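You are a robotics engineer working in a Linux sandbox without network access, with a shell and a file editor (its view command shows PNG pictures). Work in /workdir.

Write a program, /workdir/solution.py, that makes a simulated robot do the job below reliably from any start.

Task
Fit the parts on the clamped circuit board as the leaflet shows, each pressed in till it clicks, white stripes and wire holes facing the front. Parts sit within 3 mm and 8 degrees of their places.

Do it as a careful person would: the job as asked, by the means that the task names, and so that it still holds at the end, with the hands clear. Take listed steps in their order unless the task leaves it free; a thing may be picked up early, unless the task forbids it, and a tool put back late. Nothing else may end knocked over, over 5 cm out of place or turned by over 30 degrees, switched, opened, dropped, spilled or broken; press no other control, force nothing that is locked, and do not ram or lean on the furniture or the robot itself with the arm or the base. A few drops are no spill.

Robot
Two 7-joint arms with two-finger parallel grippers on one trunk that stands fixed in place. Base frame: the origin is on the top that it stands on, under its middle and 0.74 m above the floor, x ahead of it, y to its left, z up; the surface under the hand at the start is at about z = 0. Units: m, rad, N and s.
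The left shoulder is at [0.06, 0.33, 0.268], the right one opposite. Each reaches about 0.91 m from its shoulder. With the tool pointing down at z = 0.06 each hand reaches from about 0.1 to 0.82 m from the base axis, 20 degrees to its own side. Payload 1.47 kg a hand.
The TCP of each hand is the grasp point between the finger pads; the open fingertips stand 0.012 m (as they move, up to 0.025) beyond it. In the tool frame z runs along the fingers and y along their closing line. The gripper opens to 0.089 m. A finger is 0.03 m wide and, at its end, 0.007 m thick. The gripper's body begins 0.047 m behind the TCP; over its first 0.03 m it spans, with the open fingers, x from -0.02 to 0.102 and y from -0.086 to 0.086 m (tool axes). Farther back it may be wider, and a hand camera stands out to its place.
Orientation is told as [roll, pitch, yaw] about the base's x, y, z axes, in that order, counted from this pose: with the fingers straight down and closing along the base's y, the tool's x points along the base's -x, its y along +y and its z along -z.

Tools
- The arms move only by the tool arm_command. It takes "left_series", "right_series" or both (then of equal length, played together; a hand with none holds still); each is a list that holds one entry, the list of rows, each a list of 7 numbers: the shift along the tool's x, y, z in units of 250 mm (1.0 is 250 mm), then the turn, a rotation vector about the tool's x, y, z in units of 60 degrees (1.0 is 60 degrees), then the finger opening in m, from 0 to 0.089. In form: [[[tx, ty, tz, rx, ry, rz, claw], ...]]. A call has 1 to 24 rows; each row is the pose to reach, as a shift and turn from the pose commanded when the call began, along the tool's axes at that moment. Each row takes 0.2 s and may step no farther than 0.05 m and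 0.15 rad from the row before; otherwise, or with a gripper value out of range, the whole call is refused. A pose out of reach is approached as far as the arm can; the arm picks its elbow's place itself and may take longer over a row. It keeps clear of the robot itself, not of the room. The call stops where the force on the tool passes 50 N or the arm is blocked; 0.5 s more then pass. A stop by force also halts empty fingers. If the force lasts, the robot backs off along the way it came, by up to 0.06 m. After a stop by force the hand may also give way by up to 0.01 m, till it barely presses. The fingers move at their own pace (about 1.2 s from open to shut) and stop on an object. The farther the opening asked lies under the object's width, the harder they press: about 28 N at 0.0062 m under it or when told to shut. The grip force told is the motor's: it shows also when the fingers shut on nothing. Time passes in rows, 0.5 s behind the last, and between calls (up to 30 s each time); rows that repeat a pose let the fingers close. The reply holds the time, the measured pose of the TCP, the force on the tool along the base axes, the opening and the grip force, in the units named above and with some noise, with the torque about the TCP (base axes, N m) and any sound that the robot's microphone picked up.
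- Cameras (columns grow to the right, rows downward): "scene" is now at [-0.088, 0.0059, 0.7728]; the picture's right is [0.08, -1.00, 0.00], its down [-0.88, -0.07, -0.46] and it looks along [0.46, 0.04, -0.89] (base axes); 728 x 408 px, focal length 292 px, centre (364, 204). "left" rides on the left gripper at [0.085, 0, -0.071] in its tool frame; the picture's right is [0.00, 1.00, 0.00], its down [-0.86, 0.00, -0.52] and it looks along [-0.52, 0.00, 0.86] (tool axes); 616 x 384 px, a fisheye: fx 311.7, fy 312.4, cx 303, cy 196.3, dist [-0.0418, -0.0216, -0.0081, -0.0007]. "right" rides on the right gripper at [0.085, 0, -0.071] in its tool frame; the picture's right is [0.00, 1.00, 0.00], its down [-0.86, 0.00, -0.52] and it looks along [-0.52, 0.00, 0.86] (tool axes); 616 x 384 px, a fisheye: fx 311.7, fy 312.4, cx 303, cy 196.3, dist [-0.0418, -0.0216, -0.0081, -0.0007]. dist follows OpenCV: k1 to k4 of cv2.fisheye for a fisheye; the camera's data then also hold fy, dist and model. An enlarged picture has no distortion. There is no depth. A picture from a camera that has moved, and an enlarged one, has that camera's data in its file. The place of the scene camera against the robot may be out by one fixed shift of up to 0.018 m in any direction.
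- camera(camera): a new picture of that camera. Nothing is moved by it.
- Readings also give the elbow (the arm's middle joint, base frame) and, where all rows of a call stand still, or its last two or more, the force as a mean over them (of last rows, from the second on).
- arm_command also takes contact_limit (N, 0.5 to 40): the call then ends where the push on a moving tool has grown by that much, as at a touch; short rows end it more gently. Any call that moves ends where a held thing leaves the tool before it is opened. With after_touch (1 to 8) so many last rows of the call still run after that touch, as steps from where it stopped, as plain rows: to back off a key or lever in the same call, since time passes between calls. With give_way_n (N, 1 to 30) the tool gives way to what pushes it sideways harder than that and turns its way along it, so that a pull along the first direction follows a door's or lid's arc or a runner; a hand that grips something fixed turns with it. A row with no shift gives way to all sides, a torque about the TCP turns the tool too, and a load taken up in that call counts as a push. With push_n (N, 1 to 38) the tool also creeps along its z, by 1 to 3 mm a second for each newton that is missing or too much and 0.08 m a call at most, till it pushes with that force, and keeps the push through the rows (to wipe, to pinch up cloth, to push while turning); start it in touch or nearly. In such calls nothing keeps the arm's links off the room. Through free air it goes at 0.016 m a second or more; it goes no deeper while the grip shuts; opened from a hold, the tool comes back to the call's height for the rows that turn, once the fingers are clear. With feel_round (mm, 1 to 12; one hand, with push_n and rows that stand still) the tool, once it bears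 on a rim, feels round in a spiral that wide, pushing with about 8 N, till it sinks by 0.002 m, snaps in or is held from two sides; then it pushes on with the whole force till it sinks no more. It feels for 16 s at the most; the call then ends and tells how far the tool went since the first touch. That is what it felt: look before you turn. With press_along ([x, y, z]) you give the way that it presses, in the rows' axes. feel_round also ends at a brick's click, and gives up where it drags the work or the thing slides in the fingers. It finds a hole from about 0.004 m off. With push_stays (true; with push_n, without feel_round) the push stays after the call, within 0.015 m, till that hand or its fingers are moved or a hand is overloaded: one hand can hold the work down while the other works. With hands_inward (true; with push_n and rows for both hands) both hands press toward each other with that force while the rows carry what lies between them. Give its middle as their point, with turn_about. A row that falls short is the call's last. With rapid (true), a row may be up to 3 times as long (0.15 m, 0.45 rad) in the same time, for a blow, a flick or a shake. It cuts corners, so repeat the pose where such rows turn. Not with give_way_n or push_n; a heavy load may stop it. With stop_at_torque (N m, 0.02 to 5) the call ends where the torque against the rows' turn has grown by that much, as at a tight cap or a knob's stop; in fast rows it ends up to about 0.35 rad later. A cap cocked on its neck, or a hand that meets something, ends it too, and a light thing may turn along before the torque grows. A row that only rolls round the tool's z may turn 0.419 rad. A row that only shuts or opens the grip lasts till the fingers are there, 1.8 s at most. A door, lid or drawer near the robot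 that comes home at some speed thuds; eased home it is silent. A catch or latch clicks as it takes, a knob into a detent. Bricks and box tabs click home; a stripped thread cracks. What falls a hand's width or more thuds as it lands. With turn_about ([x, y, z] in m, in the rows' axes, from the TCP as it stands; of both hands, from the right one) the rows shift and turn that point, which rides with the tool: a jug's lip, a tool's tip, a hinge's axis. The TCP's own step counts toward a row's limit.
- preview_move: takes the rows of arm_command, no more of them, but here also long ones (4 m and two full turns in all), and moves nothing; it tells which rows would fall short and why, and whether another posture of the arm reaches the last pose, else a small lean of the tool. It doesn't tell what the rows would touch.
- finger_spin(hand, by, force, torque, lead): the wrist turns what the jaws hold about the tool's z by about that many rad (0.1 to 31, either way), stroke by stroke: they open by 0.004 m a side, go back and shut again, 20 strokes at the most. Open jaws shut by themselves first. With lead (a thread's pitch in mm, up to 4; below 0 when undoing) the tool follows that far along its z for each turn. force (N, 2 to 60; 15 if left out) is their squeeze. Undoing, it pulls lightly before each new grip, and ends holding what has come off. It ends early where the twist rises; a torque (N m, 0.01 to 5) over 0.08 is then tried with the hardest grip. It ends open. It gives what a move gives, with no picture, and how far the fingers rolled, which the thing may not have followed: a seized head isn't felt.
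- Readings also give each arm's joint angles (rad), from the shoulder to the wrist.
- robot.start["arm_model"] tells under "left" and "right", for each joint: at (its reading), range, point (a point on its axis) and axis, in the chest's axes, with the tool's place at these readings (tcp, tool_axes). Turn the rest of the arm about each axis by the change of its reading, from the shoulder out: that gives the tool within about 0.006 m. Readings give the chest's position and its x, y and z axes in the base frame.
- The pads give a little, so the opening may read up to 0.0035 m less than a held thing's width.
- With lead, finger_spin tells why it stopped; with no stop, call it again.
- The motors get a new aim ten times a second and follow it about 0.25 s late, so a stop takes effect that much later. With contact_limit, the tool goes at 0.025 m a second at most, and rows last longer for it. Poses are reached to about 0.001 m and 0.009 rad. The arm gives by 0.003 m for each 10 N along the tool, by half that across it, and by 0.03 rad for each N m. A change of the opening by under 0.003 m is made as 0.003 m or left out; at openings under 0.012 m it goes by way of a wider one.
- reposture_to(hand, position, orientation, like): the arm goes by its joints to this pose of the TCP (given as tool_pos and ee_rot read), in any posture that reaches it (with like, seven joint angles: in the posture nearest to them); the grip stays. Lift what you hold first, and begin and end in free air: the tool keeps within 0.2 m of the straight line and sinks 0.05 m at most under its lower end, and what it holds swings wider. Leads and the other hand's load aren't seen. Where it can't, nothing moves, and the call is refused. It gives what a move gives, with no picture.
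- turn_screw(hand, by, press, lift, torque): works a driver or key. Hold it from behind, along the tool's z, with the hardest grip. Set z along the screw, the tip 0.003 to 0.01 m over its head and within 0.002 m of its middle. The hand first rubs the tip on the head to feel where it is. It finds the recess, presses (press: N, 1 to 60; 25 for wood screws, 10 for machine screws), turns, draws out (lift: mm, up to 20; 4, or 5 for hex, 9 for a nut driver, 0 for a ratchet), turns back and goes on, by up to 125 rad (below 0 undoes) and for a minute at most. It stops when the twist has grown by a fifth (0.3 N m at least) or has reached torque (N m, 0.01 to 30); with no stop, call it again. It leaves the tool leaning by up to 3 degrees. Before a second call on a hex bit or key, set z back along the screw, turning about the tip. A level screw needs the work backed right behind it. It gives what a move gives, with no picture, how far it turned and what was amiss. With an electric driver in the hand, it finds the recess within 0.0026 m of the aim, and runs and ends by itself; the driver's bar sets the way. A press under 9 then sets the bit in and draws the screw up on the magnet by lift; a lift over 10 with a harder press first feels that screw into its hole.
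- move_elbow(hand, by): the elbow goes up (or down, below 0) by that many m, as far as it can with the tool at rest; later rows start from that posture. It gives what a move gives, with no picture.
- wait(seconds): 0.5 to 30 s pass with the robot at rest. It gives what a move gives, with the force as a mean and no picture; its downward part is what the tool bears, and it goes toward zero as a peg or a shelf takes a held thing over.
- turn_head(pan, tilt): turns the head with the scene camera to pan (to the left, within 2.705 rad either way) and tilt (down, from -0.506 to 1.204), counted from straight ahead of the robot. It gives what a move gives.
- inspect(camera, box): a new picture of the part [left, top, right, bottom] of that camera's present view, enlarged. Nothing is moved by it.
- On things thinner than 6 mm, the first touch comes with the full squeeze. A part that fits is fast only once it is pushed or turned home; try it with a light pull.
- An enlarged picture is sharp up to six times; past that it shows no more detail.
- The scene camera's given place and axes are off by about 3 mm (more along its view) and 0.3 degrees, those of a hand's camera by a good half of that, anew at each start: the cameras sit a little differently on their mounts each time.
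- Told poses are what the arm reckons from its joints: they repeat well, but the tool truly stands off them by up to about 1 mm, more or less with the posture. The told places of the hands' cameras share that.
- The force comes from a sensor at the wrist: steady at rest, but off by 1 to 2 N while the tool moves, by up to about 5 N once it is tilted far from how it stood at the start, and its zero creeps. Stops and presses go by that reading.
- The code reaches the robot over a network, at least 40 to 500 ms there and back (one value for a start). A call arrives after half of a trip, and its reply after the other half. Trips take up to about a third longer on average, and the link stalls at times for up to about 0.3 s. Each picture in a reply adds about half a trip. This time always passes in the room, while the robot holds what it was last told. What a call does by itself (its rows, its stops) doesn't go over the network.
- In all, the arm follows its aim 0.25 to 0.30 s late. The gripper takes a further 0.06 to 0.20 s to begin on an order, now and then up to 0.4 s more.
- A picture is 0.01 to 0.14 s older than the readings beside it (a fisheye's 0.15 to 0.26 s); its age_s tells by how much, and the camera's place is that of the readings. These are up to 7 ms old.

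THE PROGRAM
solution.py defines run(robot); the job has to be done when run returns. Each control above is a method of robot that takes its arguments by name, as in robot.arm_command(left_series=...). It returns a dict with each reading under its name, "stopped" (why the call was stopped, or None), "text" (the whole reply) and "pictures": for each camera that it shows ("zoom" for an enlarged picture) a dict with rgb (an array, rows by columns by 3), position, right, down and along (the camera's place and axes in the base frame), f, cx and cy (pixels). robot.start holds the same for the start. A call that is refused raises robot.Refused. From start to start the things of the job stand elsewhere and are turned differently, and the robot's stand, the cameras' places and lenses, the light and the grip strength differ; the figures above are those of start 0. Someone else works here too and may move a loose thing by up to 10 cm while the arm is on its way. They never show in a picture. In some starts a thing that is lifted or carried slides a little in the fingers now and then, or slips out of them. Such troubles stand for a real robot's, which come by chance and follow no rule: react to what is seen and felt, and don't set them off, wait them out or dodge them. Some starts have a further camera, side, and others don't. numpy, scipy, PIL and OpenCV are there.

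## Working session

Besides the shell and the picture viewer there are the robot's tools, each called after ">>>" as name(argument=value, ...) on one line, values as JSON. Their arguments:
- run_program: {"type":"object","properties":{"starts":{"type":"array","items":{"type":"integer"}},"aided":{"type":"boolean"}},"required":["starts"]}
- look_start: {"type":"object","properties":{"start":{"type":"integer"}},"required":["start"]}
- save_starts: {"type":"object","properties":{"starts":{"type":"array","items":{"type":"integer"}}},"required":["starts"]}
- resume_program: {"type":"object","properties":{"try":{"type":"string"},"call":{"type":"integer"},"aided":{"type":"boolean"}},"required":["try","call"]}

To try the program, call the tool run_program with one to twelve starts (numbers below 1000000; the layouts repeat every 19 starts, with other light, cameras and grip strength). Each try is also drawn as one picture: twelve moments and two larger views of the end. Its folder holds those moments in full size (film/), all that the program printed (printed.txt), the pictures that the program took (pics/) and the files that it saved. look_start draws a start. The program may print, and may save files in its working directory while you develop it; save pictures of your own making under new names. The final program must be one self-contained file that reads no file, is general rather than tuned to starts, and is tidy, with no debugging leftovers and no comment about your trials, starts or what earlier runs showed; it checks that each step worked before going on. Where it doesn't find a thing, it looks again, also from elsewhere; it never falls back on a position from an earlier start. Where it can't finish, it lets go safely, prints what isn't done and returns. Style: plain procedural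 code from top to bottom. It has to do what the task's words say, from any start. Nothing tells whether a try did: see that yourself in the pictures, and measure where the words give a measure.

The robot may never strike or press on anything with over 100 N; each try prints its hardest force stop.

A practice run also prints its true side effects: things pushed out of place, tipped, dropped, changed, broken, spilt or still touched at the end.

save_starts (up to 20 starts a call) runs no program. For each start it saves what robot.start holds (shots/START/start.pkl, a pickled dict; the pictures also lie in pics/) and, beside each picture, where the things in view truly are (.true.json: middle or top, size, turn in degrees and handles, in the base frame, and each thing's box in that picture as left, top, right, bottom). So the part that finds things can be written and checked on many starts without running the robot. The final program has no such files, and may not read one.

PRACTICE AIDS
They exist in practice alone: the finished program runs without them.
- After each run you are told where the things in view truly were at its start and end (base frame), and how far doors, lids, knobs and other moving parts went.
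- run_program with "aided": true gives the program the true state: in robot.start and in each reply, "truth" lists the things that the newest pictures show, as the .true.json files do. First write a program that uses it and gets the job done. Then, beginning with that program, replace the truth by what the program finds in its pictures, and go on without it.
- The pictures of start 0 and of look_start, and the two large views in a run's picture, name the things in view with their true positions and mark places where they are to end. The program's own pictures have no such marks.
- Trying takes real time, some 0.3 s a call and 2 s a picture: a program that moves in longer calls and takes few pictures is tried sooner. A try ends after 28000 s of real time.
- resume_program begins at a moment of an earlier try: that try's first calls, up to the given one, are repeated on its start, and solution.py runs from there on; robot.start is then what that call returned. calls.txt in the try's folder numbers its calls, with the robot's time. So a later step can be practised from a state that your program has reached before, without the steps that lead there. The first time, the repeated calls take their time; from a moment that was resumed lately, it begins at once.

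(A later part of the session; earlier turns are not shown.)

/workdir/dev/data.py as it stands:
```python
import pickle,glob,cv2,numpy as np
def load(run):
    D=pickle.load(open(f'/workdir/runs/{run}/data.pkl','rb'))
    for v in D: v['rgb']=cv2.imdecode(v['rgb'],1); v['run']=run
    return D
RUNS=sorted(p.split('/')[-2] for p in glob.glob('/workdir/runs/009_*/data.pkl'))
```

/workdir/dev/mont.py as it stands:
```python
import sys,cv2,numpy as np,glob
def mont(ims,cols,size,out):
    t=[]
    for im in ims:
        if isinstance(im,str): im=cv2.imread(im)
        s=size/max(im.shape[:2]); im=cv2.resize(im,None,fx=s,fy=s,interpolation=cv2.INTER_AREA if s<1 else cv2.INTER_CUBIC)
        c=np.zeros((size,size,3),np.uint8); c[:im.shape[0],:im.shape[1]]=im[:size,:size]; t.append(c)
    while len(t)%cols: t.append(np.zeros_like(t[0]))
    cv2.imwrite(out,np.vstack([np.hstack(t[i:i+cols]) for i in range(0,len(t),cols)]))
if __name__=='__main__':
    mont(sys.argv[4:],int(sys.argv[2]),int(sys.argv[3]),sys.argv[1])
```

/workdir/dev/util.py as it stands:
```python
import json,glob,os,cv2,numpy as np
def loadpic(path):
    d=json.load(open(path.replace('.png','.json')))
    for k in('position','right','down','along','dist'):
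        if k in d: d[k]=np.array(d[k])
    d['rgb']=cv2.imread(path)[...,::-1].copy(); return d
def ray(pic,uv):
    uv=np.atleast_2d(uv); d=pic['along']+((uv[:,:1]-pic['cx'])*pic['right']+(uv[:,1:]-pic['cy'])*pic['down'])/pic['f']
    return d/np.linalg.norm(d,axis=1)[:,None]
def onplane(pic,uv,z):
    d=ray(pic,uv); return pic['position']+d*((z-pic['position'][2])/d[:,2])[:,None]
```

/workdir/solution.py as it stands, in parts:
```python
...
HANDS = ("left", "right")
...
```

```bash
cd /workdir; cat src/h_grasp.py src/i_fit.py; cat lg; cat dev/lib.py
```

```text
# ---------------------------------------------------------------- taking hold of a part
# A part is taken by its "top" (ready to be fitted), by its "foot" (to be passed to the other hand),
# or "anyhow" (to be laid down where there is more room).

FINGER_HALF = 0.016
HOVER = 0.045


def finger_points(widths, margin):
    """For each width, points in the room that the fingers sweep, counted from the middle between their tips."""
    x, side, share, level = np.array(list(itertools.product(np.linspace(-1, 1, 9), (1, -1), (0, 0.5, 1), range(5)))).T
    back, thickness = np.array([(0, 7), (5, 8), (11, 13), (22, 13), (35, 14)])[level.astype(int)].T * MM
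    y = side * (np.asarray(widths)[:, None] / 2 + MM + share * (margin + thickness - MM))
    return np.stack(np.broadcast_arrays(x * FINGER_HALF, y, -back), -1)


def pinch(model, axes, tips):
    """For fingertip places in a part's frame: those places centred on what the pads meet, its widths and areas (mm2)."""
    faces = model["faces"][model["faces"][:, 7] != PAINTS.index("pin")]
    x, y, z = (faces[:, :3] @ axes).T
    spots = tips @ axes
    inside = np.minimum(0.015 - np.abs(x - spots[:, :1]), spots[:, 2:] - MM - z)
    ends = [np.where(inside > -1.5 * MM, side * y, -1).max(1) for side in (1, -1)]
    areas = [((inside > 1.5 * MM) & (side * y > end[:, None] - 0.6 * MM)) @ faces[:, 6] for side, end in zip((1, -1), ends)]
    spots[:, 1] = (ends[0] - ends[1]) / 2
    return spots @ axes.T, ends[0] + ends[1], np.minimum(*areas)


def tip_places(kind, role, axes):
    """Fingertip places to try, in the part's frame, and a bonus for the deeper ones."""
    model = MODELS[kind]
    if role == "top":
        heights = np.arange(max(0.008, model["top"] - 0.022), model["top"] - 0.006, MM)
        return np.outer(heights, UP), 30 * (model["top"] - heights)
    if role == "foot":
        depths = np.arange(0, 14, 0.5) * MM
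        return UP * FOOT[kind] * MM + FINGER_HALF * axes[:, 0] + np.outer(depths, axes[:, 2]), 30 * depths
    across, depths = np.array(list(itertools.product(np.arange(-20, 21, 4), np.arange(-14, 13, 1.5)))).T * MM
    return UP * model["top"] / 2 + np.outer(across, axes[:, 0]) + np.outer(depths, axes[:, 2]), 15 * depths


def grasp_options(cell, thing, role):
    """The best grasp that is clear of the surroundings, for each way of turning the hand to the part."""
    model, pose = MODELS[thing["kind"]], thing["pose"]
    near = [other for other in obstacles(cell, thing) if box_distance(thing["point"], [other]) < 0.08]
    level = np.arctan2(pose[1][2, 0], -pose[1][2, 1])
    closings = level + np.arange(24) * np.pi / 12 if model["round"] else np.arange(4) * np.pi / 2
    swings = {"top": [0], "foot": np.array([0, -0.2, 0.2]) - np.pi / 2, "anyhow": np.arange(16) * np.pi / 8}[role]
    options = []
    for closing, swing_by in itertools.product(closings, swings):
        axes = turn(UP * closing) @ turn([swing_by, 0, 0]) @ np.array([[0, 1, 0], [1, 0, 0], [0, 0, -1]])
        rotation = pose[1] @ axes
        tilt = np.arccos(np.clip(-rotation[2, 2], -1, 1))
        if tilt > 0.9:
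            continue
        tips, bonus = tip_places(thing["kind"], role, axes)
        tips, widths, areas = pinch(model, axes, tips)
        firm = areas >= 12
        tips, widths = place(pose, tips[firm]), widths[firm]
        merits = np.minimum(areas[firm] / 100, 1) + bonus[firm] - tilt ** 2
        merits += {"top": 1, "foot": 1 - 2.5 * abs(swing_by + np.pi / 2), "anyhow": 0.6 * abs(np.sin(swing_by))}[role]
        for failed in cell["failed"]:
            merits -= (np.linalg.norm(tips - failed[0], axis=1) < 0.012) * (np.linalg.norm(rotation - failed[1]) < 0.25)
        found = []
        for margin in (0.007, 0.0035) if firm.any() else ():
            points = tips[:, None] + finger_points(widths, margin) @ rotation.T
            gaps = box_distance(points, near).min(1)
            rated = merits + 60 * margin + 120 * np.minimum(gaps, 0.005)
            rated[(gaps < 1.2 * MM) | (points[..., 2].min(1) < 1.3 * MM)] = -np.inf
            k = rated.argmax()
            tool = tips[k] - finger_reach(widths[k]) * rotation[:, 2], rotation
            found.append({"merit": rated[k], "tool": tool, "tips": tips[k], "width": widths[k],
                          "opening": widths[k] + 2 * margin, "role": role})
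        options += sorted((option for option in found if option["merit"] > -np.inf), key=lambda option: -option["merit"])[:1]
    return options


def backed_off(tool, distance):
    return shifted(tool, -distance * tool[1][:, 2])


def plan_grasp(cell, thing, roles):
    """The best grasp in one of the roles, with the hand that can make it; or None."""
    options = [option for role in roles for option in grasp_options(cell, thing, role)]
    plans = []
    for option in sorted(options, key=lambda option: -option["merit"])[:40]:
        if plans and option["merit"] < max(plan["merit"] for plan in plans):
            break
        for hand in HANDS:
            trial = dict(cell, width={**cell["width"], hand: option["opening"]})
            found = find_posture(trial, hand, [backed_off(option["tool"], HOVER), option["tool"]])
            if found:
                cost = 0.3 * found[0] + 0.05 * is_parked(cell, hand) + 0.3 * abs(thing["point"][1] - 0.3 * SIDE[hand])
                plans.append(dict(option, hand=hand, merit=option["merit"] - cost))
    return max(plans, key=lambda plan: plan["merit"], default=None)


def stiffness(axes, shift, twist):
    """A hold for refine: so stiff along and about each of three axes."""
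    zero = np.zeros((3, 3))
    return np.block([[axes @ np.diag(shift) @ axes.T, zero], [zero, 1e-4 * axes @ np.diag(twist) @ axes.T]])


def grip(cell, hand, kind, in_hand, width):
    """Shut the fingers on a part; True if they come to rest at its width."""
    reached = set_fingers(cell, hand, max(width - 0.008, 0))
    cell["holds"][hand] = {"kind": kind, "pose": in_hand, "width": reached}
    debug("grip", hand, kind, width, reached, cell["reading"][hand + "_grasp_force"])
    return width - 0.004 < reached < width + 0.0025


def still_holds(cell, hand):
    """Whether the part is still between the fingers; if not, the table has to be surveyed again."""
    held = cell["holds"][hand]
    if held and cell["reading"][hand + "_width"] < cell["asked"][hand] + 0.002:
        debug("LOST", hand, held["kind"], cell["reading"][hand + "_width"])
        cell["holds"][hand], cell["stale"] = None, True
    return cell["holds"][hand] is not None


def let_go(cell, hand, margin):
    set_fingers(cell, hand, min(cell["reading"][hand + "_width"] + 2 * margin, OPEN))
    cell["holds"][hand] = None
    withdraw(cell, hand, HOVER)


def pick(cell, thing, plan):
    """Take a part as planned, after a last look at it, and lift it; True if the hand holds it."""
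    hand, model = plan["hand"], MODELS[thing["kind"]]
    grasp = compose(invert(thing["pose"]), plan["tool"])
    cell["failed"].append((plan["tips"], plan["tool"][1]))
    set_fingers(cell, hand, plan["opening"])
    if not go_to(cell, hand, [backed_off(plan["tool"], HOVER), plan["tool"]]):
        return False
    view = look(cell, hand, thing["point"], 0.04)
    score, pose = best_fit(model, [thing["pose"]], [view], (2.5, 1.2, 0.6), stiffness(np.eye(3), (0.2, 0.2, 300), (300, 300, 30)))
    debug("last look", model, thing["pose"], pose, score, view)
    if score < 0.3 * LEAST_EVIDENCE:
        return False
    tool = shifted(plan["tool"], (compose(pose, grasp)[0] - plan["tool"][0]) * (1, 1, 0))
    slide(cell, hand, backed_off(tool, HOVER - 0.005))
    rest(cell)
    if not settle(cell, hand, tool, step=0.005, contact_limit=5):
        debug("TOUCH", cell["reading"]["stopped"], (tool_pose(cell, hand)[0] - tool[0]) / MM, cell["reading"][hand + "_contact_force"])
        if np.linalg.norm(tool_pose(cell, hand)[0] - tool[0]) > 0.003:
            withdraw(cell, hand, HOVER)
            return False
        withdraw(cell, hand, 0.002)
    in_hand = compose(invert(tool_pose(cell, hand)), pose)
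    if not grip(cell, hand, thing["kind"], in_hand, plan["width"]):
        set_fingers(cell, hand, plan["opening"])
        let_go(cell, hand, 0)
        return False
    forget(cell, thing)
    slide(cell, hand, shifted(tool, 0.06 * UP), step=0.012)
    return still_holds(cell, hand)


def look_in_hand(cell, hand, also=None):
    """Measure how the part sits in the fingers; the picture also shows a further point. Returns it, or None."""
    held, tool = cell["holds"][hand], tool_pose(cell, hand)
    model = MODELS[held["kind"]]
    middle = place(compose(tool, held["pose"]), model["middle"])
    view = look(cell, hand, middle if also is None else (middle + also) / 2, 0.036 if also is None else 0.048)
    if not still_holds(cell, hand):
        return None
    tool = view["tool"]
    pose = compose(tool, held["pose"])
    middle = place(pose, model["middle"])
    turning = (300, 3, 3) if model["round"] and abs(held["pose"][1][2, 2]) > 0.7 else (3 if model["round"] else 300, 3, 300)
    hold = stiffness(tool[1], (1.5, 5, 1.5), turning)
    score, fitted = best_fit(model, [pose], [view], (1.5, 0.8, 0.5), hold)
    slips = [(middle + tool[1] @ (x, 0, z) + turn(angle * tool[1][:, 1]) @ (pose[0] - middle), turn(angle * tool[1][:, 1]) @ pose[1])
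             for x, z, angle in itertools.product((-0.003, 0, 0.003), (-0.003, 0, 0.003, 0.006), (-0.25, 0, 0.25))]
    other_score, other = best_fit(model, slips, [view], (2, 1, 0.5), hold)
    if other_score > score + 8:
        score, fitted = other_score, other
    rolls = np.arange(1, 12) * np.pi / 6 if model["round"] else [np.pi]
    other_score2, other = best_fit(model, [compose(fitted, (np.zeros(3), turn(UP * roll))) for roll in rolls], [view], (1, 0.5), hold)
    debug("in hand", model, pose, fitted, (score, other_score, other_score2), view)
    if other_score2 > score + (0 if held["kind"] == "film capacitor" else 8):
        score, fitted = other_score2, other
    held["pose"] = compose(invert(tool), fitted)
    return view if score > 0.5 * LEAST_EVIDENCE else None


def free_places(cell, hand):
    """Places on the mat with room all round, the near ones first."""
    points = np.array(list(itertools.product(np.arange(0.16, 0.5, 0.02), np.arange(-0.5, 0.51, 0.02), [0.005])))
    trunk = trunk_balls(cell)
    room = np.minimum(box_distance(points, obstacles(cell)), (np.linalg.norm(points[:, None] - trunk[:, :3], axis=2) - trunk[:, 3]).min(1) - 0.05)
    merit = np.minimum(room, 0.075) - 0.05 * np.linalg.norm(points - tool_pose(cell, hand)[0], axis=1)
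    return points[np.argsort(-merit)[:120:4]] * (1, 1, 0)


def put_down(cell, hand):
    """Lay what a hand holds on a free place, as nearly flat as the grasp allows, and let go."""
    if not still_holds(cell, hand):
        return
    held = cell["holds"][hand]
    model, axis = MODELS[held["kind"]], held["pose"][1][:, 2]
    lean = np.clip(np.arctan(-axis[2] / (axis[0] + 1e-9)), -0.8, 0.8)
    if len(SHAPES[held["kind"]][1]) == 4 and axis[2] < -0.9:
        lean = 0
    solid = np.vstack([place(held["pose"], model["corners"]), finger_points([held["width"]], 0)[0] + UP * finger_reach(held["width"])])
    for point in free_places(cell, hand):
        plans = []
        for heading in np.arange(8) * np.pi / 4:
            rotation = turn(UP * heading) @ TOOL_DOWN @ turn([0, -lean, 0])
            tool = point - rotation @ place(held["pose"], model["middle"]) * (1, 1, 0) - UP * (solid @ rotation[2]).min(), rotation
            found = find_posture(cell, hand, [shifted(tool, 0.05 * UP), shifted(tool, 0.002 * UP)])
            if found:
                plans.append((found[0], tool))
        tool = min(plans, key=lambda plan: plan[0])[1] if plans else None
        if tool and go_to(cell, hand, [shifted(tool, 0.05 * UP), shifted(tool, 0.002 * UP)]):
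            slide(cell, hand, shifted(tool, 0.012 * UP))
            slide(cell, hand, shifted(tool, -0.003 * UP), step=0.002, contact_limit=3)
            thing = as_thing(held["kind"], compose(tool, held["pose"]))
            cell["loose"].append(dict(thing, point=point + UP * MAP_POSE[0][2]))
            break
    else:
        tool = tool_pose(cell, hand)
        slide(cell, hand, shifted(tool, -UP * tool[0][2]), step=0.01, contact_limit=3)
        cell["stale"] = True
    debug("put down", hand, tool[0])
    let_go(cell, hand, 0.007)


# ---------------------------------------------------------------- passing a part on and fitting it

def hand_over(cell, giver):
    """Pass a part that is held by its foot to the other hand, which takes it by its top; True if that holds it."""
    taker, held = OTHER[giver], cell["holds"][giver]
    model, side = MODELS[held["kind"]], SIDE[giver]
    rotation = turn([0, 0.85, 0]) @ axes_from(np.array([0, side, -1.0]), [0, -side, -1])
    station = np.array([max(0.15, cell["board"][0][0] - 0.15), 0, 0.1]) - 0.02 * rotation[:, 2], rotation
    crossed = np.array([[0, 0, 1], [0, -1, 0], [1, 0, 0]])

    def taking():
        """The taker's pose in the giver's tool frame, and the width and area that it would hold."""
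        tips = np.array([-FINGER_HALF - 0.002, 0, place(held["pose"], UP * (model["top"] - 0.005))[2]])
        _, widths, areas = pinch(model, held["pose"][1].T @ crossed, place(invert(held["pose"]), tips[None]))
        width = np.clip(widths[0], 0.01, 0.05)
        return backed_off((tips, crossed), finger_reach(width)), width, areas[0]

    relative, width, _ = taking()
    set_fingers(cell, taker, width + 0.014)
    if not (go_to(cell, giver, [station, backed_off(station, HOVER)]) and still_holds(cell, giver)):
        return False
    meeting = compose(station, relative)
    if not (go_to(cell, taker, [backed_off(meeting, HOVER), meeting]) and look_in_hand(cell, giver)):
        return False
    relative, width, area = taking()
    debug("taking", relative[0] / MM, width, area)
    if area < 12 or held["pose"][1][0, 2] > -0.88:
        return False
    meeting = compose(tool_pose(cell, giver), relative)
    slide(cell, taker, backed_off(meeting, 0.025))
    rest(cell)
    if not settle(cell, taker, meeting, step=0.004, contact_limit=4):
        debug("TOUCH", cell["reading"]["stopped"], (tool_pose(cell, taker)[0] - meeting[0]) / MM)
        if np.linalg.norm(tool_pose(cell, taker)[0] - meeting[0]) > 0.003:
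            withdraw(cell, taker, HOVER)
            return False
        withdraw(cell, taker, 0.002)
    in_hand = compose(invert(tool_pose(cell, taker)), compose(tool_pose(cell, giver), held["pose"]))
    if not grip(cell, taker, held["kind"], in_hand, width):
        let_go(cell, taker, 0.01)
        return False
    let_go(cell, giver, 0.007)
    park(cell, giver)
    return still_holds(cell, taker)


def seat_on(board, index):
    _, x, y = PLACES[index]
    return compose(board, (np.array([x, y, 0]) * MM, np.eye(3)))


def over_seat(cell, hand, seat, height):
    """The tool pose that puts the held part so high over its seat."""
    return compose(shifted(seat, height * UP), invert(cell["holds"][hand]["pose"]))


def height_over(cell, hand, seat):
    return compose(tool_pose(cell, hand), cell["holds"][hand]["pose"])[0][2] - seat[0][2]


def take_aim(cell, hand, index):
    """Hold the part over its place and measure both in one picture; returns the seat's pose, or None."""
    held, seat = cell["holds"][hand], seat_on(cell["board"], index)
    if held["kind"] == "ring choke" and held["pose"][1][0, 1] > 0:
        held["pose"] = compose(held["pose"], (np.zeros(3), turn(UP * np.pi)))
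    for _ in range(3):
        hover = over_seat(cell, hand, seat, 0.02)
        if np.linalg.norm(tool_pose(cell, hand)[0] - hover[0]) > 0.02 or np.linalg.norm(tool_pose(cell, hand)[1] - hover[1]) > 0.3:
            if tool_pose(cell, hand)[0][2] < 0.1:
                slide(cell, hand, shifted(tool_pose(cell, hand), 0.04 * UP))
            if not (go_to(cell, hand, [shifted(hover, 0.045 * UP), shifted(hover, -0.015 * UP)]) and still_holds(cell, hand)):
                return None
        slide(cell, hand, hover, step=0.012)
        view = look_in_hand(cell, hand, seat[0])
        if view is None:
            return None
        holes, pixels = find_rings(view, cell["board"], HOLES, 4)
        board, count = fit_board(view, cell["board"], holes, pixels, (0.05, 0.05, 10, 3))
        seat = seat_on(board, index)
        debug("aim", count, (seat[0] - seat_on(cell["board"], index)[0]) / MM)
        aimed = over_seat(cell, hand, seat, 0.02)
        if np.linalg.norm(aimed[0] - hover[0]) < 0.003 and np.linalg.norm(turn_between(aimed[1], hover[1])) < 0.08:
            break
    return seat


def press(cell, hand, depth, force):
    """Push straight down with up to a force, then ease off; True if a click was heard."""
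    before = cell["reading"][hand + "_contact_force"][2]
    reply = slide(cell, hand, shifted(tool_pose(cell, hand), -depth * UP), step=0.0007, contact_limit=force)
    later = rest(cell)
    push = later[hand + "_contact_force"][2] - before
    debug("press", reply["stopped"], reply.get("heard"), later.get("heard"), push, tool_pose(cell, hand)[0] / MM, later[hand + "_width"])
    if push > 5:
        slide(cell, hand, shifted(tool_pose(cell, hand), 0.25 * MM * (push - 2) * UP), step=0.003)
    return any(word in f"{reply.get('heard')} {later.get('heard')}" for word in ("snap", "click"))


def feel_in(cell, hand, seat):
    """Dab the pins on the board round the aim till they sink into their holes; True if they do."""
    offsets = [(0, 0)] + [(1.4 * ring * np.cos(angle), 1.4 * ring * np.sin(angle)) for ring in (1, 2)
                          for angle in sorted(np.arange(6 * ring) * np.pi / 3 / ring, key=lambda angle: abs(np.sin(angle)))]
    highest = 0
    for x, y in offsets[:7] + offsets[:1] + offsets[7:]:
        aim = shifted(seat, tool_pose(cell, hand)[1] @ (x, y, 0) * (MM, MM, 0))
        if not (settle(cell, hand, over_seat(cell, hand, aim, max(highest, PIN_LENGTH * MM) + 0.002)) and still_holds(cell, hand)):
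            return False
        reply = slide(cell, hand, over_seat(cell, hand, aim, 0), step=0.0008, contact_limit=3)
        rest(cell)
        height = height_over(cell, hand, seat)
        debug("dab", x, y, height / MM, reply["stopped"], cell["reading"][hand + "_contact_force"], (tool_pose(cell, hand)[0] - over_seat(cell, hand, seat, 0)[0]) / MM)
        if height < max(0.004, highest - 0.002):
            return True
        highest = max(highest, height)
        slide(cell, hand, shifted(tool_pose(cell, hand), 0.003 * UP))
        rest(cell)
    return False


def standing_height(cell, hand, kind, seat):
    """How high over its seat a part stands that the hand has let go of, or None if it isn't there."""
    model = MODELS[kind]
    view = look(cell, hand, place(seat, model["middle"]), 0.04)
    starts = [shifted(seat, height * MM * UP) for height in (0, 2.5, 5)]
    score, pose = best_fit(model, starts, [view], (1.5, 0.8, 0.5), stiffness(np.eye(3), (100, 100, 0.1), (200, 200, 200)))
    debug("standing", model, seat, pose, score, view)
    return pose[0][2] - seat[0][2] if score > 0.5 * LEAST_EVIDENCE else None


def push_home(cell, hand, kind, seat):
    """Press on a part's top with the shut fingertips; True if it clicks or is down."""
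    rotation = axes_from(tool_pose(cell, hand)[1][:, 0], -UP)
    on_top = backed_off((seat[0] + UP * MODELS[kind]["top"], rotation), finger_reach(0))
    slide(cell, hand, backed_off(on_top, 0.03))
    set_fingers(cell, hand, 0)
    settle(cell, hand, backed_off(on_top, 0.008))
    slide(cell, hand, backed_off(on_top, -0.002), step=0.001, contact_limit=3)
    clicked = press(cell, hand, 0.016, 34)
    withdraw(cell, hand, HOVER)
    set_fingers(cell, hand, 0.04)
    height = standing_height(cell, hand, kind, seat)
    return height is not None and (clicked or height < 0.0015)


def insert(cell, hand, index):
    """Fit the held part at its place; True once it has clicked home and stays there."""
    kind = PLACES[index][0]
    for _ in range(3):
        seat = take_aim(cell, hand, index)
        if seat is None:
            break
        if feel_in(cell, hand, seat):
            clicked = press(cell, hand, 0.011, 20)
            if clicked or (look_in_hand(cell, hand) and height_over(cell, hand, seat) < 0.004):
                let_go(cell, hand, 0.004)
                height = standing_height(cell, hand, kind, seat)
                if height is not None and (clicked and height < 0.003 or push_home(cell, hand, kind, seat)):
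                    return True
                cell["stale"] = True
        if not still_holds(cell, hand):
            break
        slide(cell, hand, shifted(tool_pose(cell, hand), 0.012 * UP), step=0.004)
    slide(cell, hand, shifted(tool_pose(cell, hand), 0.04 * UP))
    return False


def fit_part(cell, index):
    """Find, take and fit the part for one place, beginning anew after a mishap; True if it is fitted."""
    kind = PLACES[index][0]
    for _ in range(10):
        thing = find_part(cell, kind)
        if thing is None:
            return False
        plan = plan_grasp(cell, thing, ("top", "foot")) or plan_grasp(cell, thing, ("anyhow",))
        debug("plan", kind, plan and {k: v for k, v in plan.items() if k != "tool"})
        if plan is None:
            thing["tried"].add(kind)
        elif pick(cell, thing, plan) and plan["role"] != "anyhow":
            hand = plan["hand"]
            if plan["role"] == "foot":
                hand = OTHER[hand] if hand_over(cell, hand) else None
            if hand and insert(cell, hand, index):
                cell["fitted"].append(as_thing(kind, seat_on(cell["board"], index)))
                return True
        for hand in HANDS:
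            put_down(cell, hand)
    return False


def run(robot):
    start = robot.start
    everywhere = box(standing(0, 0), (-1000, -1000, 0), (1000, 1000, 60))
    cell = {"robot": robot, "reading": start, "lens": start["pictures"], "arm": {hand: read_arm(start, hand) for hand in HANDS},
            "width": {hand: start[hand + "_width"] for hand in HANDS}, "asked": dict.fromkeys(HANDS, OPEN),
            "holds": dict.fromkeys(HANDS), "mount": dict.fromkeys((*HANDS, "scene"), np.zeros(3)),
            "mat": dict.fromkeys((*HANDS, "scene")), "tall": [box(standing(0, 0), (520, -400, 0), (800, 400, 270))],
            "low": [everywhere], "loose": [], "fitted": [], "failed": [], "rounds": 0, "stale": False}
    if not learn_cell(cell):
        print("Not done: the circuit board was not found, so no part is fitted.")
        return
    missing = []
    for index, (kind, _, _) in enumerate(PLACES):
        cell["to fit"] = list(dict.fromkeys(missing + [later for later, _, _ in PLACES[index:]]))
        debug("=====", index, kind, cell["reading"]["time_s"])
        if not fit_part(cell, index):
            missing.append(kind)
    for hand in HANDS:
        park(cell, hand)
    print("Not done: " + ", ".join(missing) + " not fitted." if missing else "All parts are fitted and clicked home.")
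#!/bin/bash
# usage: lg run [grep -v pattern]
grep -v "${2:-settle\|fits}\|^    \[" /workdir/runs/$1/log.txt | sed 's/np.float64//g; s/array//g; s/stopped in row \([0-9]*\) ([a-z]* hand): the force on the tool changed by as much as was asked; the commanded pose now lies on the row.s line, as far along as the tool got/LIM\1/; s/\([0-9]\.[0-9][0-9][0-9]\)[0-9]*/\1/g; s/  */ /g'| cut -c1-220
import sys,time,pickle,glob
sys.path.insert(0,'/workdir/dev')
for _f in sorted(glob.glob('/workdir/src/[a-y]*.py')): exec(compile(open(_f).read(),_f,'exec'))
from data import *
from mont import mont
np.set_printoptions(precision=3,suppress=True,linewidth=200)
def debug(*a,**k): pass
def kind_of(t): return t['name'].replace('power ','')
def overlay(v,model,pose,crop=None,zoom=1,text=None,col=(0,255,0)):
    im=np.clip((v['rgb'][...,::-1]/255.)**0.8*255,0,255).astype(np.uint8)
    im=cv2.resize(im,None,fx=zoom,fy=zoom,interpolation=cv2.INTER_CUBIC)
    p,d,w=visible_edges(model,place(invert(pose),v['at']))
    for q in project(v,place(pose,p)): cv2.circle(im,tuple((((q+.5)*zoom-.5)*16).astype(int).tolist()),16,col,-1,cv2.LINE_AA,4)
    if crop:
        c=project(v,place(pose,model['middle']))*zoom; h=int(crop*MM*v['f']/np.linalg.norm(pose[0]-v['at'])*zoom)
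        im=cv2.getRectSubPix(im,(2*h,2*h),(float(round(c[0])),float(round(c[1]))))
    if text: cv2.putText(im,text,(4,int(im.shape[0]*.09)),0,im.shape[0]/400,(0,255,255),max(1,im.shape[0]//200))
    return im
def groups(runs=None):
    G={}
    for r in runs or RUNS:
        for v in load(r):
            if v['tag']=='part': G.setdefault((r,v['truth']['name'],tuple(v['truth']['centre'])),[]).append(v)
    return list(G.values())
from util import loadpic
def picview(path):
    p=loadpic(path); v=as_view({'mount':{'x':np.zeros(3)}},'x',p); v['path']=path; return v
def dload(run,n):
    f=glob.glob(f'/workdir/runs/{run}/d{n:03d}_*.pkl')[0]; d=pickle.load(open(f,'rb'))
    for v in d['views']: v['rgb']=cv2.imdecode(v['rgb'],1)
    return d
```

```bash
cd /workdir; ls -la --time-style=full-iso runs/010_start0 | awk '{print $5,$7,$9}' | head -30; sed -n 200,216p runs/010_start0/calls.txt | cut -c1-250; ./lg 010_start0 | sed -n 1,75p | cut -c1-170
```

```text
  
69632 09:38:28.576034459 .
4096 01:27:22.102957483 ..
356803 00:00:00.000000000 calls.txt
24726 01:28:07.158833739 d001_map.jpg
148449 01:28:20.118959604 d002_examine.jpg
845139 01:28:20.150137905 d002_examine.pkl
81849 01:28:24.895058242 d003_lastlook.jpg
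435297 01:28:24.908552611 d003_lastlook.pkl
103200 01:28:46.955287107 d004_inhand.jpg
523747 01:28:46.970074197 d004_inhand.pkl
97215 01:29:13.357597274 d005_inhand.jpg
417812 01:29:13.373962203 d005_inhand.pkl
96185 01:29:17.700128685 d006_inhand.jpg
415687 01:29:17.715638784 d006_inhand.pkl
86884 01:29:35.567444130 d007_inhand.jpg
395561 01:29:35.583010559 d007_inhand.pkl
80048 01:29:39.493449206 d008_standing.jpg
378702 01:29:39.510750515 d008_standing.pkl
77187 01:29:58.843236353 d009_standing.jpg
373291 01:29:58.856739552 d009_standing.pkl
148150 01:30:07.064151483 d010_examine.jpg
783938 01:30:07.092547281 d010_examine.pkl
65537 01:30:12.386059645 d011_lastlook.jpg
344231 01:30:12.400811134 d011_lastlook.pkl
82260 01:30:27.735671970 d012_inhand.jpg
411444 01:30:27.750864890 d012_inhand.pkl
25418 01:31:13.821969893 d013_map.jpg
108085 01:31:22.681059275 d014_examine.jpg
644925 01:31:22.708739864 d014_examine.pkl
200 302.4 s wait
201 302.4 s inspect
202 303.8 s arm_command
203 304.8 s wait
204 306.8 s arm_command
205 307.9 s wait
206 309.3 s arm_command
207 310.5 s arm_command
208 311.7 s arm_command
209 313.8 s reposture_to
210 316.2 s reposture_to
211 322.3 s reposture_to
212 323.8 s arm_command
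213 324.9 s wait
214 325.0 s inspect
215 325.8 s arm_command
216 327.6 s arm_command
7 board [0.379 0.003 0.023] 28
8 map d001 
8 cell {'left': ([-0.001, -0.001, -0.001]), 'right': ([ 0.001, -0.001, 0.003]), 'scene': ([0., 0., 0.])} {'left': ([0.572, 0.05 , 4.814], dtype=float32), 'right': ([ 0.15
8 ===== 0 mains terminal 41.4
10 examine d002 mains terminal [0.511 0.345 0.012] -> mains terminal 86 [0.511 0.346 0.007] tilt 91
10 plan mains terminal {'merit': (2.460), 'tips': ([0.524, 0.354, 0.002]), 'width': (0.026), 'opening': (0.040), 'role': 'foot', 'hand': 'left'}
10 last look d003 left 101.0 [-0.2 -0.1 0. ] [-0. 0. -0.]
10 grip left mains terminal 0.026 0.026 26.8
11 in hand d004 left [56. 61. 39.] [-0.1 -0.9 0.1] [ 0. -0.2 -0. ]
11 taking [-42.854 0. 19.796] 0.026 60.0
11 grip right mains terminal 0.026 0.026 26.9
12 in hand d005 right [67. 67. 72.] [0.1 1.8 2.6] [0.1 2. 0.1]
12 aim 8 [ 1.234 -0.283 0. ]
12 in hand d006 right [122. 122. 71.] [ 0.4 0.5 -0.1] [-0. 0.5 0. ]
12 aim 8 [ 1.075 -0.317 -0. ]
12 dab 0 0 0.805 LIM11 [-0.1, -0.3, 1.1] [0.096 0.118 0.809]
12 press LIM15 None None -0.200 [345.1 92. 60.5] 0.026
13 in hand d007 right [114. 114. 76.] [-0.1 0.4 -0.2] [0. 0.1 0. ]
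13 standing d008 right 88.0 [-0. 0.1 1.5] [-0.2 0. -0.1]
13 press None snap None 28.599 [346.6 95.1 65.1] 0.0
13 standing d009 right 119.0 [-0. 0.1 0.2] [-0.1 0. -0.1]
13 ===== 1 output terminal 167.9
16 examine d010 output terminal [ 0.491 -0.128 0.012] -> output terminal 63 [ 0.499 -0.13 0.006] tilt 90
16 plan output terminal {'merit': (1.777), 'tips': ([ 0.514, -0.129, 0.005]), 'width': (0.018), 'opening': (0.032), 'role': 'foot', 'hand': 'right'}
16 last look d011 right 74.0 [-1.3 -2.3 0. ] [0. 0. 0.]
16 grip right output terminal 0.018 0.018 19.5
17 in hand d012 right [ 2. 1. -2.] [-0. -0.1 0.1] [-0. 0. 0.]
21 put down right [ 0.24 -0.014 0.109]
23 map d013 
26 examine d014 output terminal [0.234 0.024 0.012] -> output terminal 61 [0.234 0.024 0.006] tilt 90
26 plan output terminal {'merit': (2.296), 'tips': ([0.224, 0.012, 0.002]), 'width': (0.018), 'opening': (0.032), 'role': 'foot', 'hand': 'left'}
26 last look d015 left 74.0 [ 1.6 -2. 0. ] [ 0. -0. 0.1]
26 grip left output terminal 0.018 0.018 20.3
27 in hand d016 left [28. 28. 34.] [ 0. -0.7 0. ] [-0. -0. -0.]
27 taking [-43. 0. 20.614] 0.018 76.0
27 grip right output terminal 0.018 0.018 19.8
27 LOST right output terminal 0.010
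29 map d017 
32 examine d018 output terminal [ 0.147 -0.119 0.012] -> dimming module 89 [ 0.147 -0.12 0.007] tilt 90
36 examine d019 output terminal [0.433 0.174 0.012] -> transistor cooler 124 [0.434 0.161 0.011] tilt 102
36 examine NOVIEW output terminal [ 0.051 -0.44 0.012] -> None -99
51 examine d020 output terminal [0.725 0.149 0.012] -> dimming module 3 [0.712 0.143 0.009] tilt 36
51 examine NOVIEW output terminal [0.086 0.403 0.012] -> None -99
55 examine d021 output terminal [0.268 0.161 0.012] -> ring choke 84 [0.27 0.161 0.009] tilt 98
59 examine d022 output terminal [0.242 0.295 0.012] -> bulk capacitor 97 [0.241 0.293 0.011] tilt 91
63 examine d023 output terminal [0.292 0.42 0.012] -> bulk capacitor 104 [0.29 0.42 0.011] tilt 90
64 map d024 
79 examine d025 output terminal [0.722 0.145 0.012] -> output terminal 1 [0.695 0.146 0.016] tilt 136
82 examine d026 output terminal [ 0.148 -0.118 0.012] -> dimming module 93 [ 0.148 -0.123 0.007] tilt 91
85 examine d027 output terminal [0.435 0.17 0.012] -> transistor cooler 121 [0.433 0.161 0.011] tilt 101
89 examine d028 output terminal [ 0.201 -0.195 0.012] -> output capacitor 78 [ 0.2 -0.197 0.008] tilt 91
90 examine NOVIEW output terminal [ 0.08 -0.403 0.012] -> None -99
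95 examine d029 output terminal [0.269 0.16 0.012] -> ring choke 73 [0.27 0.161 0.009] tilt 98
99 examine d030 output terminal [0.292 0.42 0.012] -> bulk capacitor 101 [0.29 0.419 0.011] tilt 90
103 examine d031 output terminal [ 0.247 -0.143 0.012] -> output capacitor 75 [ 0.248 -0.142 0.008] tilt 91
107 examine d032 output terminal [0.243 0.296 0.012] -> bulk capacitor 102 [0.241 0.293 0.011] tilt 91
112 examine d033 output terminal [ 0.534 -0.357 0.012] -> film capacitor 96 [ 0.534 -0.359 0.006] tilt 90
117 examine d034 output terminal [ 0.502 -0.073 0.012] -> transformer 156 [ 0.499 -0.077 0.017] tilt 0
117 examine NOVIEW output terminal [ 0.057 -0.402 0.012] -> None -99
131 examine d035 output terminal [0.379 0.14 0.017] -> transistor cooler 17 [0.361 0.14 0.019] tilt 77
146 examine d036 output terminal [ 0.379 -0.134 0.017] -> transistor cooler 30 [ 0.407 -0.134 0.018] tilt 90
148 map d037 
151 examine d038 output terminal [0.437 0.176 0.012] -> transistor cooler 123 [0.434 0.162 0.012] tilt 101
155 examine d039 output terminal [ 0.147 -0.118 0.012] -> dimming module 89 [ 0.148 -0.123 0.007] tilt 90
155 examine NOVIEW output terminal [0.007 0.392 0.012] -> None -99
156 examine NOVIEW output terminal [ 0.006 -0.4 0.012] -> None -99
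170 examine d040 output terminal [0.722 0.149 0.012] -> transistor cooler 4 [0.697 0.152 0.021] tilt 104
174 examine d041 output terminal [0.241 0.297 0.012] -> bulk capacitor 104 [0.241 0.293 0.01 ] tilt 91
178 examine d042 output terminal [0.269 0.159 0.012] -> ring choke 76 [0.27 0.161 0.009] tilt 99
181 examine d043 output terminal [0.291 0.42 0.012] -> bulk capacitor 106 [0.29 0.419 0.011] tilt 90
185 examine d044 output terminal [ 0.2 -0.195 0.012] -> output capacitor 76 [ 0.2 -0.197 0.008] tilt 92
189 examine d045 output terminal [ 0.247 -0.142 0.012] -> output capacitor 76 [ 0.248 -0.142 0.007] tilt 90
194 examine d046 output terminal [ 0.533 -0.357 0.012] -> film capacitor 84 [ 0.534 -0.356 0.005] tilt 91
216 examine d047 output terminal [ 0.519 -0.052 0.012] -> transformer 45 [ 0.503 -0.072 0.018] tilt 2
230 examine d048 output terminal [0.034 0.063 0.012] -> bulk capacitor 14 [0.045 0.021 0.038] tilt 99
```

```bash
cd /workdir; mkdir -p keep; cp runs/010_start0/log.txt runs/010_start0/calls.txt keep/; 
cat > dev/guard.py <<'EOF'


class _Abort(BaseException):
    pass
class _Proxy:
    def __init__(self, robot, limit):
        self.r, self.start, self.Refused, self.n, self.t0, self.limit = robot, robot.start, robot.Refused, 0, time.time(), limit
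    def __getattr__(self, name):
        def call(**k):
            if time.time() - self.t0 > self.limit: raise _Abort('wall time')
            self.n += 1; _CALL[0] = self.n
            try: r = getattr(self.r, name)(**k)
            except self.Refused as e:
                with open('trace.txt', 'a') as f: print(self.n, name, 'REFUSED', e, file=f)
                raise
            hands = [h for h in HANDS if k.get('hand') == h or h + '_series' in k] or HANDS
            s = f"{self.n} w{time.time() - self.t0:.0f} t{r.get('time_s')} {name} "
            for a, b in k.items():
                if a.endswith('_series'): s += f"{a[0]}{len(b[0])}x{(np.array(b[0][-1]) * ([250] * 3 + [60] * 3 + [1000])).round(1).tolist()} "
                elif a not in ('position', 'orientation', 'like', 'box', 'hand'): s += f'{a}={b} '
            for h in hands:
                if h + '_tool_pos' in r:
                    s += f"| {h[0]} p{(np.array(r[h + '_tool_pos']) * 1000).round(1).tolist()} F{r[h + '_contact_force']} w{r[h + '_width'] * 1000:.1f} g{r[h + '_grasp_force']} "
            if r.get('stopped'): s += 'STOP ' + r['stopped'][:110]
            if r.get('heard'): s += f" HEARD {r['heard']}"
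            with open('trace.txt', 'a') as f: print(s, file=f)
            return r
        return call
_CALL = [0]
_run = run
def run(robot):
    try: _run(_Proxy(robot, WALL_LIMIT))
    except _Abort as e: print('ABORTED', e)
EOF
cat > /tmp/replay.py <<'EOF'
import numpy as np, time
def show(r):
    print(r['time_s'], *[f"{h} p{r[h+'_tool_pos']} F{r[h+'_contact_force']} M{r[h+'_moment']} w{r[h+'_width']} g{r[h+'_grasp_force']}" for h in ('left','right')], r.get('heard'), r.get('stopped'))
def run(robot):
    show(robot.start); print(robot.start['text'][:900])
    robot.camera(camera='right'); robot.camera(camera='left')
    for i in range(3): show(robot.wait(seconds=1))
    robot.inspect(camera='right', box=[200,120,400,320])
EOF
cp solution.py keep/solution_dev0.py; cp /tmp/replay.py solution.py; grep -n "LOST" keep/log.txt | cut -c1-100; ls runs/010_start0/pics | head -40 | tr '\n' ' '
```

```text
99:27 LOST right output terminal 0.0103
338:379 LOST left dimming module 0.0117
373:385 LOST right dimming module 0.0141
6093:7215 LOST right output capacitor 0.0084
7365:7451 LOST left ring choke 0.0165
000_left.json 000_left.png 000_right.json 000_right.png 000_scene.json 000_scene.png 007_scene.json 007_scene.png 010_zoom.json 010_zoom.png 014_zoom.json 014_zoom.png 017_zoom.json 017_zoom.png 023_zoom.json 023_zoom.png 027_zoom.json 027_zoom.png 031_zoom.json 031_zoom.png 034_zoom.json 034_zoom.png 041_zoom.json 041_zoom.png 045_zoom.json 045_zoom.png 050_zoom.json 050_zoom.png 073_zoom.json 073_zoom.png 097_zoom.json 097_zoom.png 1000_zoom.json 1000_zoom.png 10025_zoom.json 10025_zoom.png 10029_zoom.json 10029_zoom.png 10036_zoom.json 10036_zoom.png 
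```

>>> resume_program(try="010_start0", call=208)

```text
start 0: the program ran to its end; ended at 317 s after 6 calls; force stops 0; side effects: db led is still touched; picture: runs/011_start0/film.png
truly, at the start (base frame, m): mains terminal middle [0.511, 0.345, 0.007], turned -59.0 degrees; film capacitor middle [0.534, -0.359, 0.006], turned -132.0 degrees; ring choke middle [0.269, 0.161, 0.009], turned -43.0 degrees; dimming module middle [0.147, -0.123, 0.008], turned 166.0 degrees; bulk capacitor middle [0.241, 0.293, 0.011], turned -129.0 degrees; bulk capacitor middle [0.29, 0.419, 0.011], turned 179.0 degrees; power transformer middle [0.5, -0.077, 0.017], turned -163.0 degrees; transistor cooler middle [0.433, 0.161, 0.012], turned 123.0 degrees; output capacitor middle [0.201, -0.2, 0.008], turned -145.0 degrees; output capacitor middle [0.25, -0.146, 0.008], turned 36.0 degrees; output terminal middle [0.498, -0.132, 0.007], turned -88.0 degrees; leaflet middle [0.656, -0.072, 0.133], turned -85.0 degrees; left kitting block middle [0.37, 0.28, 0.006], turned -90.0 degrees; right kitting block middle [0.37, -0.28, 0.006], turned -90.0 degrees
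truly, at the end (base frame, m): mains terminal middle [0.346, 0.092, 0.03], turned -90.0 degrees; film capacitor middle [0.534, -0.359, 0.006], turned -132.0 degrees; ring choke middle [0.269, 0.161, 0.009], turned -43.0 degrees; dimming module middle [0.147, -0.123, 0.008], turned 166.0 degrees; bulk capacitor middle [0.241, 0.293, 0.011], turned -129.0 degrees; bulk capacitor middle [0.29, 0.419, 0.011], turned 179.0 degrees; power transformer middle [0.5, -0.077, 0.017], turned -163.0 degrees; transistor cooler middle [0.433, 0.161, 0.012], turned 123.0 degrees; output capacitor middle [0.201, -0.2, 0.008], turned -145.0 degrees; output capacitor middle [0.249, -0.145, 0.008], turned 126.0 degrees; output terminal middle [0.236, -0.01, 0.107], turned 1.0 degrees; left kitting block middle [0.37, 0.28, 0.006], turned -90.0 degrees; right kitting block middle [0.37, -0.28, 0.006], turned -90.0 degrees; leaflet middle [0.656, -0.072, 0.133], turned -85.0 degrees
311.7 left p[0.2642, 0.0457, 0.1303] F[-2.1, -0.7, 1.0] M[0.17, -0.21, 0.16] w0.0319 g0.0 right p[0.2515, -0.0303, 0.1199] F[0.2, -0.8, 0.5] M[0.0, -0.03, -0.05] w0.018 g20.3 None None
time_s: 311.7
left_tool_pos: [0.2642, 0.0457, 0.1303]
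left_ee_rot: [-1.014, -0.482, -0.923]
left_contact_force: [-2.1, -0.7, 1.0]
left_moment: [0.17, -0.21, 0.16]
left_width: 0.0319
left_grasp_force: 0.0
left_joint angles: [0.492, 0.042, -0.122, 2.564, 1.093, 1.29, 1.555]
left_elbow: [0.12, 0.3048, 0.5589]
right_tool_pos: [0.2515, -0.0303, 0.1199]
right_ee_rot: [1.019, -0.483, 0.925]
right_contact_force: [0.2, -0.8, 0.5]
right_moment: [0.0, -0.03, -0.05]
right_width: 0.018
right_grasp_force: 20.3
right_joint angles: [0.218, 0.068, 0.215, 2.58, 1.143, 1.236, 1.538]
right_elbow: [0.127, -0.3039, 0.557]
left joints allow a turn about the tool's z of: [4.538, -1.396]
chest position: [0.0001, -0.0, 0.268]
chest axes: [[1.0, 0.0, 0.0], [0.0, 1.0, 0.0], [0.0, 0.0, 1.0]]
head pan, tilt: [0.0, 1.1]
313.5 left p[0.2639, 0.0456, 0.1301] F[-2.1, -0.7, 0.9] M[0.15, -0.2, 0.16] w0.0319 g0.1 right p[0.2516, -0.0303, 0.12] F[0.3, -0.9, 0.4] M[0.02, -0.01, -0.05] w0.018 g20.1 None None
315.1 left p[0.2639, 0.0456, 0.1301] F[-2.2, -0.7, 0.8] M[0.15, -0.21, 0.17] w0.0319 g0.0 right p[0.2516, -0.0303, 0.12] F[0.3, -0.8, 0.4] M[0.0, -0.01, -0.04] w0.018 g19.6 None None
316.7 left p[0.2639, 0.0456, 0.1301] F[-2.2, -0.5, 0.8] M[0.14, -0.2, 0.18] w0.0319 g0.0 right p[0.2516, -0.0303, 0.12] F[0.4, -0.8, 0.3] M[0.02, 0.0, -0.03] w0.018 g20.0 None None
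```

>>> resume_program(try="010_start0", call=211)

```text
start 0: the program ran to its end; ended at 327 s after 6 calls; force stops 0; side effects: db led is still touched; picture: runs/012_start0/film.png
truly, at the start (base frame, m): mains terminal middle [0.511, 0.345, 0.007], turned -59.0 degrees; film capacitor middle [0.534, -0.359, 0.006], turned -132.0 degrees; ring choke middle [0.269, 0.161, 0.009], turned -43.0 degrees; dimming module middle [0.147, -0.123, 0.008], turned 166.0 degrees; bulk capacitor middle [0.241, 0.293, 0.011], turned -129.0 degrees; bulk capacitor middle [0.29, 0.419, 0.011], turned 179.0 degrees; power transformer middle [0.5, -0.077, 0.017], turned -163.0 degrees; transistor cooler middle [0.433, 0.161, 0.012], turned 123.0 degrees; output capacitor middle [0.201, -0.2, 0.008], turned -145.0 degrees; output capacitor middle [0.25, -0.146, 0.008], turned 36.0 degrees; output terminal middle [0.498, -0.132, 0.007], turned -88.0 degrees; leaflet middle [0.656, -0.072, 0.133], turned -85.0 degrees; left kitting block middle [0.37, 0.28, 0.006], turned -90.0 degrees; right kitting block middle [0.37, -0.28, 0.006], turned -90.0 degrees
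truly, at the end (base frame, m): mains terminal middle [0.346, 0.092, 0.03], turned -90.0 degrees; film capacitor middle [0.534, -0.359, 0.006], turned -132.0 degrees; ring choke middle [0.269, 0.161, 0.009], turned -43.0 degrees; dimming module middle [0.147, -0.123, 0.008], turned 166.0 degrees; bulk capacitor middle [0.241, 0.293, 0.011], turned -129.0 degrees; bulk capacitor middle [0.29, 0.419, 0.011], turned 179.0 degrees; power transformer middle [0.5, -0.077, 0.017], turned -163.0 degrees; transistor cooler middle [0.433, 0.161, 0.012], turned 123.0 degrees; output capacitor middle [0.201, -0.2, 0.008], turned -145.0 degrees; output capacitor middle [0.249, -0.145, 0.008], turned 126.0 degrees; output terminal middle [0.346, -0.094, 0.093], turned -90.0 degrees; right kitting block middle [0.37, -0.28, 0.006], turned -90.0 degrees; leaflet middle [0.656, -0.072, 0.133], turned -85.0 degrees; left kitting block middle [0.37, 0.28, 0.006], turned -90.0 degrees
322.3 left p[0.1004, 0.6614, 0.2182] F[-0.4, 0.0, 0.4] M[0.01, -0.05, -0.01] w0.0319 g0.0 right p[0.3453, -0.0934, 0.1222] F[-0.1, -0.5, 0.3] M[0.07, -0.02, -0.01] w0.018 g20.3 None None
time_s: 322.3
left_tool_pos: [0.1004, 0.6614, 0.2182]
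left_ee_rot: [0.009, -0.009, -2.691]
left_contact_force: [-0.4, 0.0, 0.4]
left_moment: [0.01, -0.05, -0.01]
left_width: 0.0319
left_grasp_force: 0.0
left_joint angles: [-1.398, -0.445, -0.045, 2.496, -0.024, 1.105, -0.977]
left_elbow: [0.044, 0.2528, 0.5549]
right_tool_pos: [0.3453, -0.0934, 0.1222]
right_ee_rot: [-0.004, 0.002, 0.002]
right_contact_force: [-0.1, -0.5, 0.3]
right_moment: [0.07, -0.02, -0.01]
right_width: 0.018
right_grasp_force: 20.3
right_joint angles: [0.747, -0.162, -0.054, 2.55, -0.016, 0.757, -2.436]
right_elbow: [0.065, -0.3289, 0.566]
chest position: [0.0001, -0.0, 0.268]
chest axes: [[1.0, 0.0, 0.0], [0.0, 1.0, 0.0], [0.0, 0.0, 1.0]]
head pan, tilt: [0.0, 1.1]
324.1 left p[0.1005, 0.6614, 0.2183] F[-0.5, 0.0, 0.4] M[0.02, -0.06, -0.01] w0.0319 g0.0 right p[0.3453, -0.0936, 0.1222] F[-0.2, -0.5, 0.3] M[0.07, -0.03, -0.01] w0.018 g19.8 None None
325.7 left p[0.1005, 0.6614, 0.2182] F[-0.4, 0.0, 0.2] M[0.01, -0.06, -0.01] w0.0319 g0.0 right p[0.3453, -0.0936, 0.1223] F[-0.1, -0.4, 0.3] M[0.06, -0.03, -0.01] w0.018 g19.7 None None
327.3 left p[0.1005, 0.6614, 0.2182] F[-0.5, 0.0, 0.3] M[0.01, -0.06, -0.01] w0.0319 g0.0 right p[0.3453, -0.0937, 0.1222] F[-0.3, -0.4, 0.4] M[0.05, -0.04, -0.01] w0.018 g19.9 None None
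```

>>> resume_program(try="010_start0", call=212)

```text
start 0: the program ran to its end; ended at 329 s after 6 calls; force stops 0; side effects: db led is still touched; picture: runs/013_start0/film.png
truly, at the start (base frame, m): mains terminal middle [0.511, 0.345, 0.007], turned -59.0 degrees; film capacitor middle [0.534, -0.359, 0.006], turned -132.0 degrees; ring choke middle [0.269, 0.161, 0.009], turned -43.0 degrees; dimming module middle [0.147, -0.123, 0.008], turned 166.0 degrees; bulk capacitor middle [0.241, 0.293, 0.011], turned -129.0 degrees; bulk capacitor middle [0.29, 0.419, 0.011], turned 179.0 degrees; power transformer middle [0.5, -0.077, 0.017], turned -163.0 degrees; transistor cooler middle [0.433, 0.161, 0.012], turned 123.0 degrees; output capacitor middle [0.201, -0.2, 0.008], turned -145.0 degrees; output capacitor middle [0.25, -0.146, 0.008], turned 36.0 degrees; output terminal middle [0.498, -0.132, 0.007], turned -88.0 degrees; leaflet middle [0.656, -0.072, 0.133], turned -85.0 degrees; left kitting block middle [0.37, 0.28, 0.006], turned -90.0 degrees; right kitting block middle [0.37, -0.28, 0.006], turned -90.0 degrees
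truly, at the end (base frame, m): mains terminal middle [0.346, 0.092, 0.03], turned -90.0 degrees; film capacitor middle [0.534, -0.359, 0.006], turned -132.0 degrees; ring choke middle [0.269, 0.161, 0.009], turned -43.0 degrees; dimming module middle [0.147, -0.123, 0.008], turned 166.0 degrees; bulk capacitor middle [0.241, 0.293, 0.011], turned -129.0 degrees; bulk capacitor middle [0.29, 0.419, 0.011], turned 179.0 degrees; power transformer middle [0.5, -0.077, 0.017], turned -163.0 degrees; transistor cooler middle [0.433, 0.161, 0.012], turned 123.0 degrees; output capacitor middle [0.201, -0.2, 0.008], turned -145.0 degrees; output capacitor middle [0.249, -0.145, 0.008], turned 126.0 degrees; output terminal middle [0.346, -0.094, 0.049], turned -90.0 degrees; right kitting block middle [0.37, -0.28, 0.006], turned -90.0 degrees; leaflet middle [0.656, -0.072, 0.133], turned -85.0 degrees; left kitting block middle [0.37, 0.28, 0.006], turned -90.0 degrees
323.7 left p[0.1005, 0.6614, 0.2183] F[-0.5, 0.0, 0.2] M[0.01, -0.06, -0.01] w0.0319 g0.0 right p[0.3454, -0.094, 0.0772] F[-0.4, -0.4, 0.5] M[0.06, -0.06, 0.0] w0.018 g20.3 None None
time_s: 323.7
left_tool_pos: [0.1005, 0.6614, 0.2183]
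left_ee_rot: [0.009, -0.009, -2.691]
left_contact_force: [-0.5, 0.0, 0.2]
left_moment: [0.01, -0.06, -0.01]
left_width: 0.0319
left_grasp_force: 0.0
left_joint angles: [-1.398, -0.445, -0.045, 2.496, -0.024, 1.105, -0.977]
left_elbow: [0.044, 0.2528, 0.5549]
right_tool_pos: [0.3454, -0.094, 0.0772]
right_ee_rot: [-0.007, -0.005, 0.0]
right_contact_force: [-0.4, -0.4, 0.5]
right_moment: [0.06, -0.06, 0.0]
right_width: 0.018
right_grasp_force: 20.3
right_joint angles: [0.745, -0.051, -0.051, 2.595, -0.019, 0.599, -2.433]
right_elbow: [0.089, -0.3069, 0.563]
right joints allow a turn about the tool's z of: [5.411, -0.524]
chest position: [0.0001, -0.0, 0.268]
chest axes: [[1.0, 0.0, 0.0], [0.0, 1.0, 0.0], [0.0, 0.0, 1.0]]
head pan, tilt: [0.0, 1.1]
325.5 left p[0.1004, 0.6614, 0.2182] F[-0.5, 0.0, 0.4] M[0.01, -0.07, -0.01] w0.0319 g0.0 right p[0.3455, -0.0939, 0.0775] F[-0.4, -0.4, 0.3] M[0.06, -0.05, 0.0] w0.018 g19.4 None None
327.1 left p[0.1004, 0.6614, 0.2182] F[-0.5, 0.0, 0.4] M[0.01, -0.07, -0.01] w0.0319 g0.0 right p[0.3455, -0.0939, 0.0775] F[-0.4, -0.3, 0.4] M[0.05, -0.06, 0.0] w0.018 g20.2 None None
328.7 left p[0.1004, 0.6614, 0.2182] F[-0.4, -0.1, 0.4] M[0.02, -0.05, -0.01] w0.0319 g0.1 right p[0.3455, -0.0939, 0.0775] F[-0.3, -0.3, 0.4] M[0.04, -0.05, 0.0] w0.018 g20.3 None None
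```

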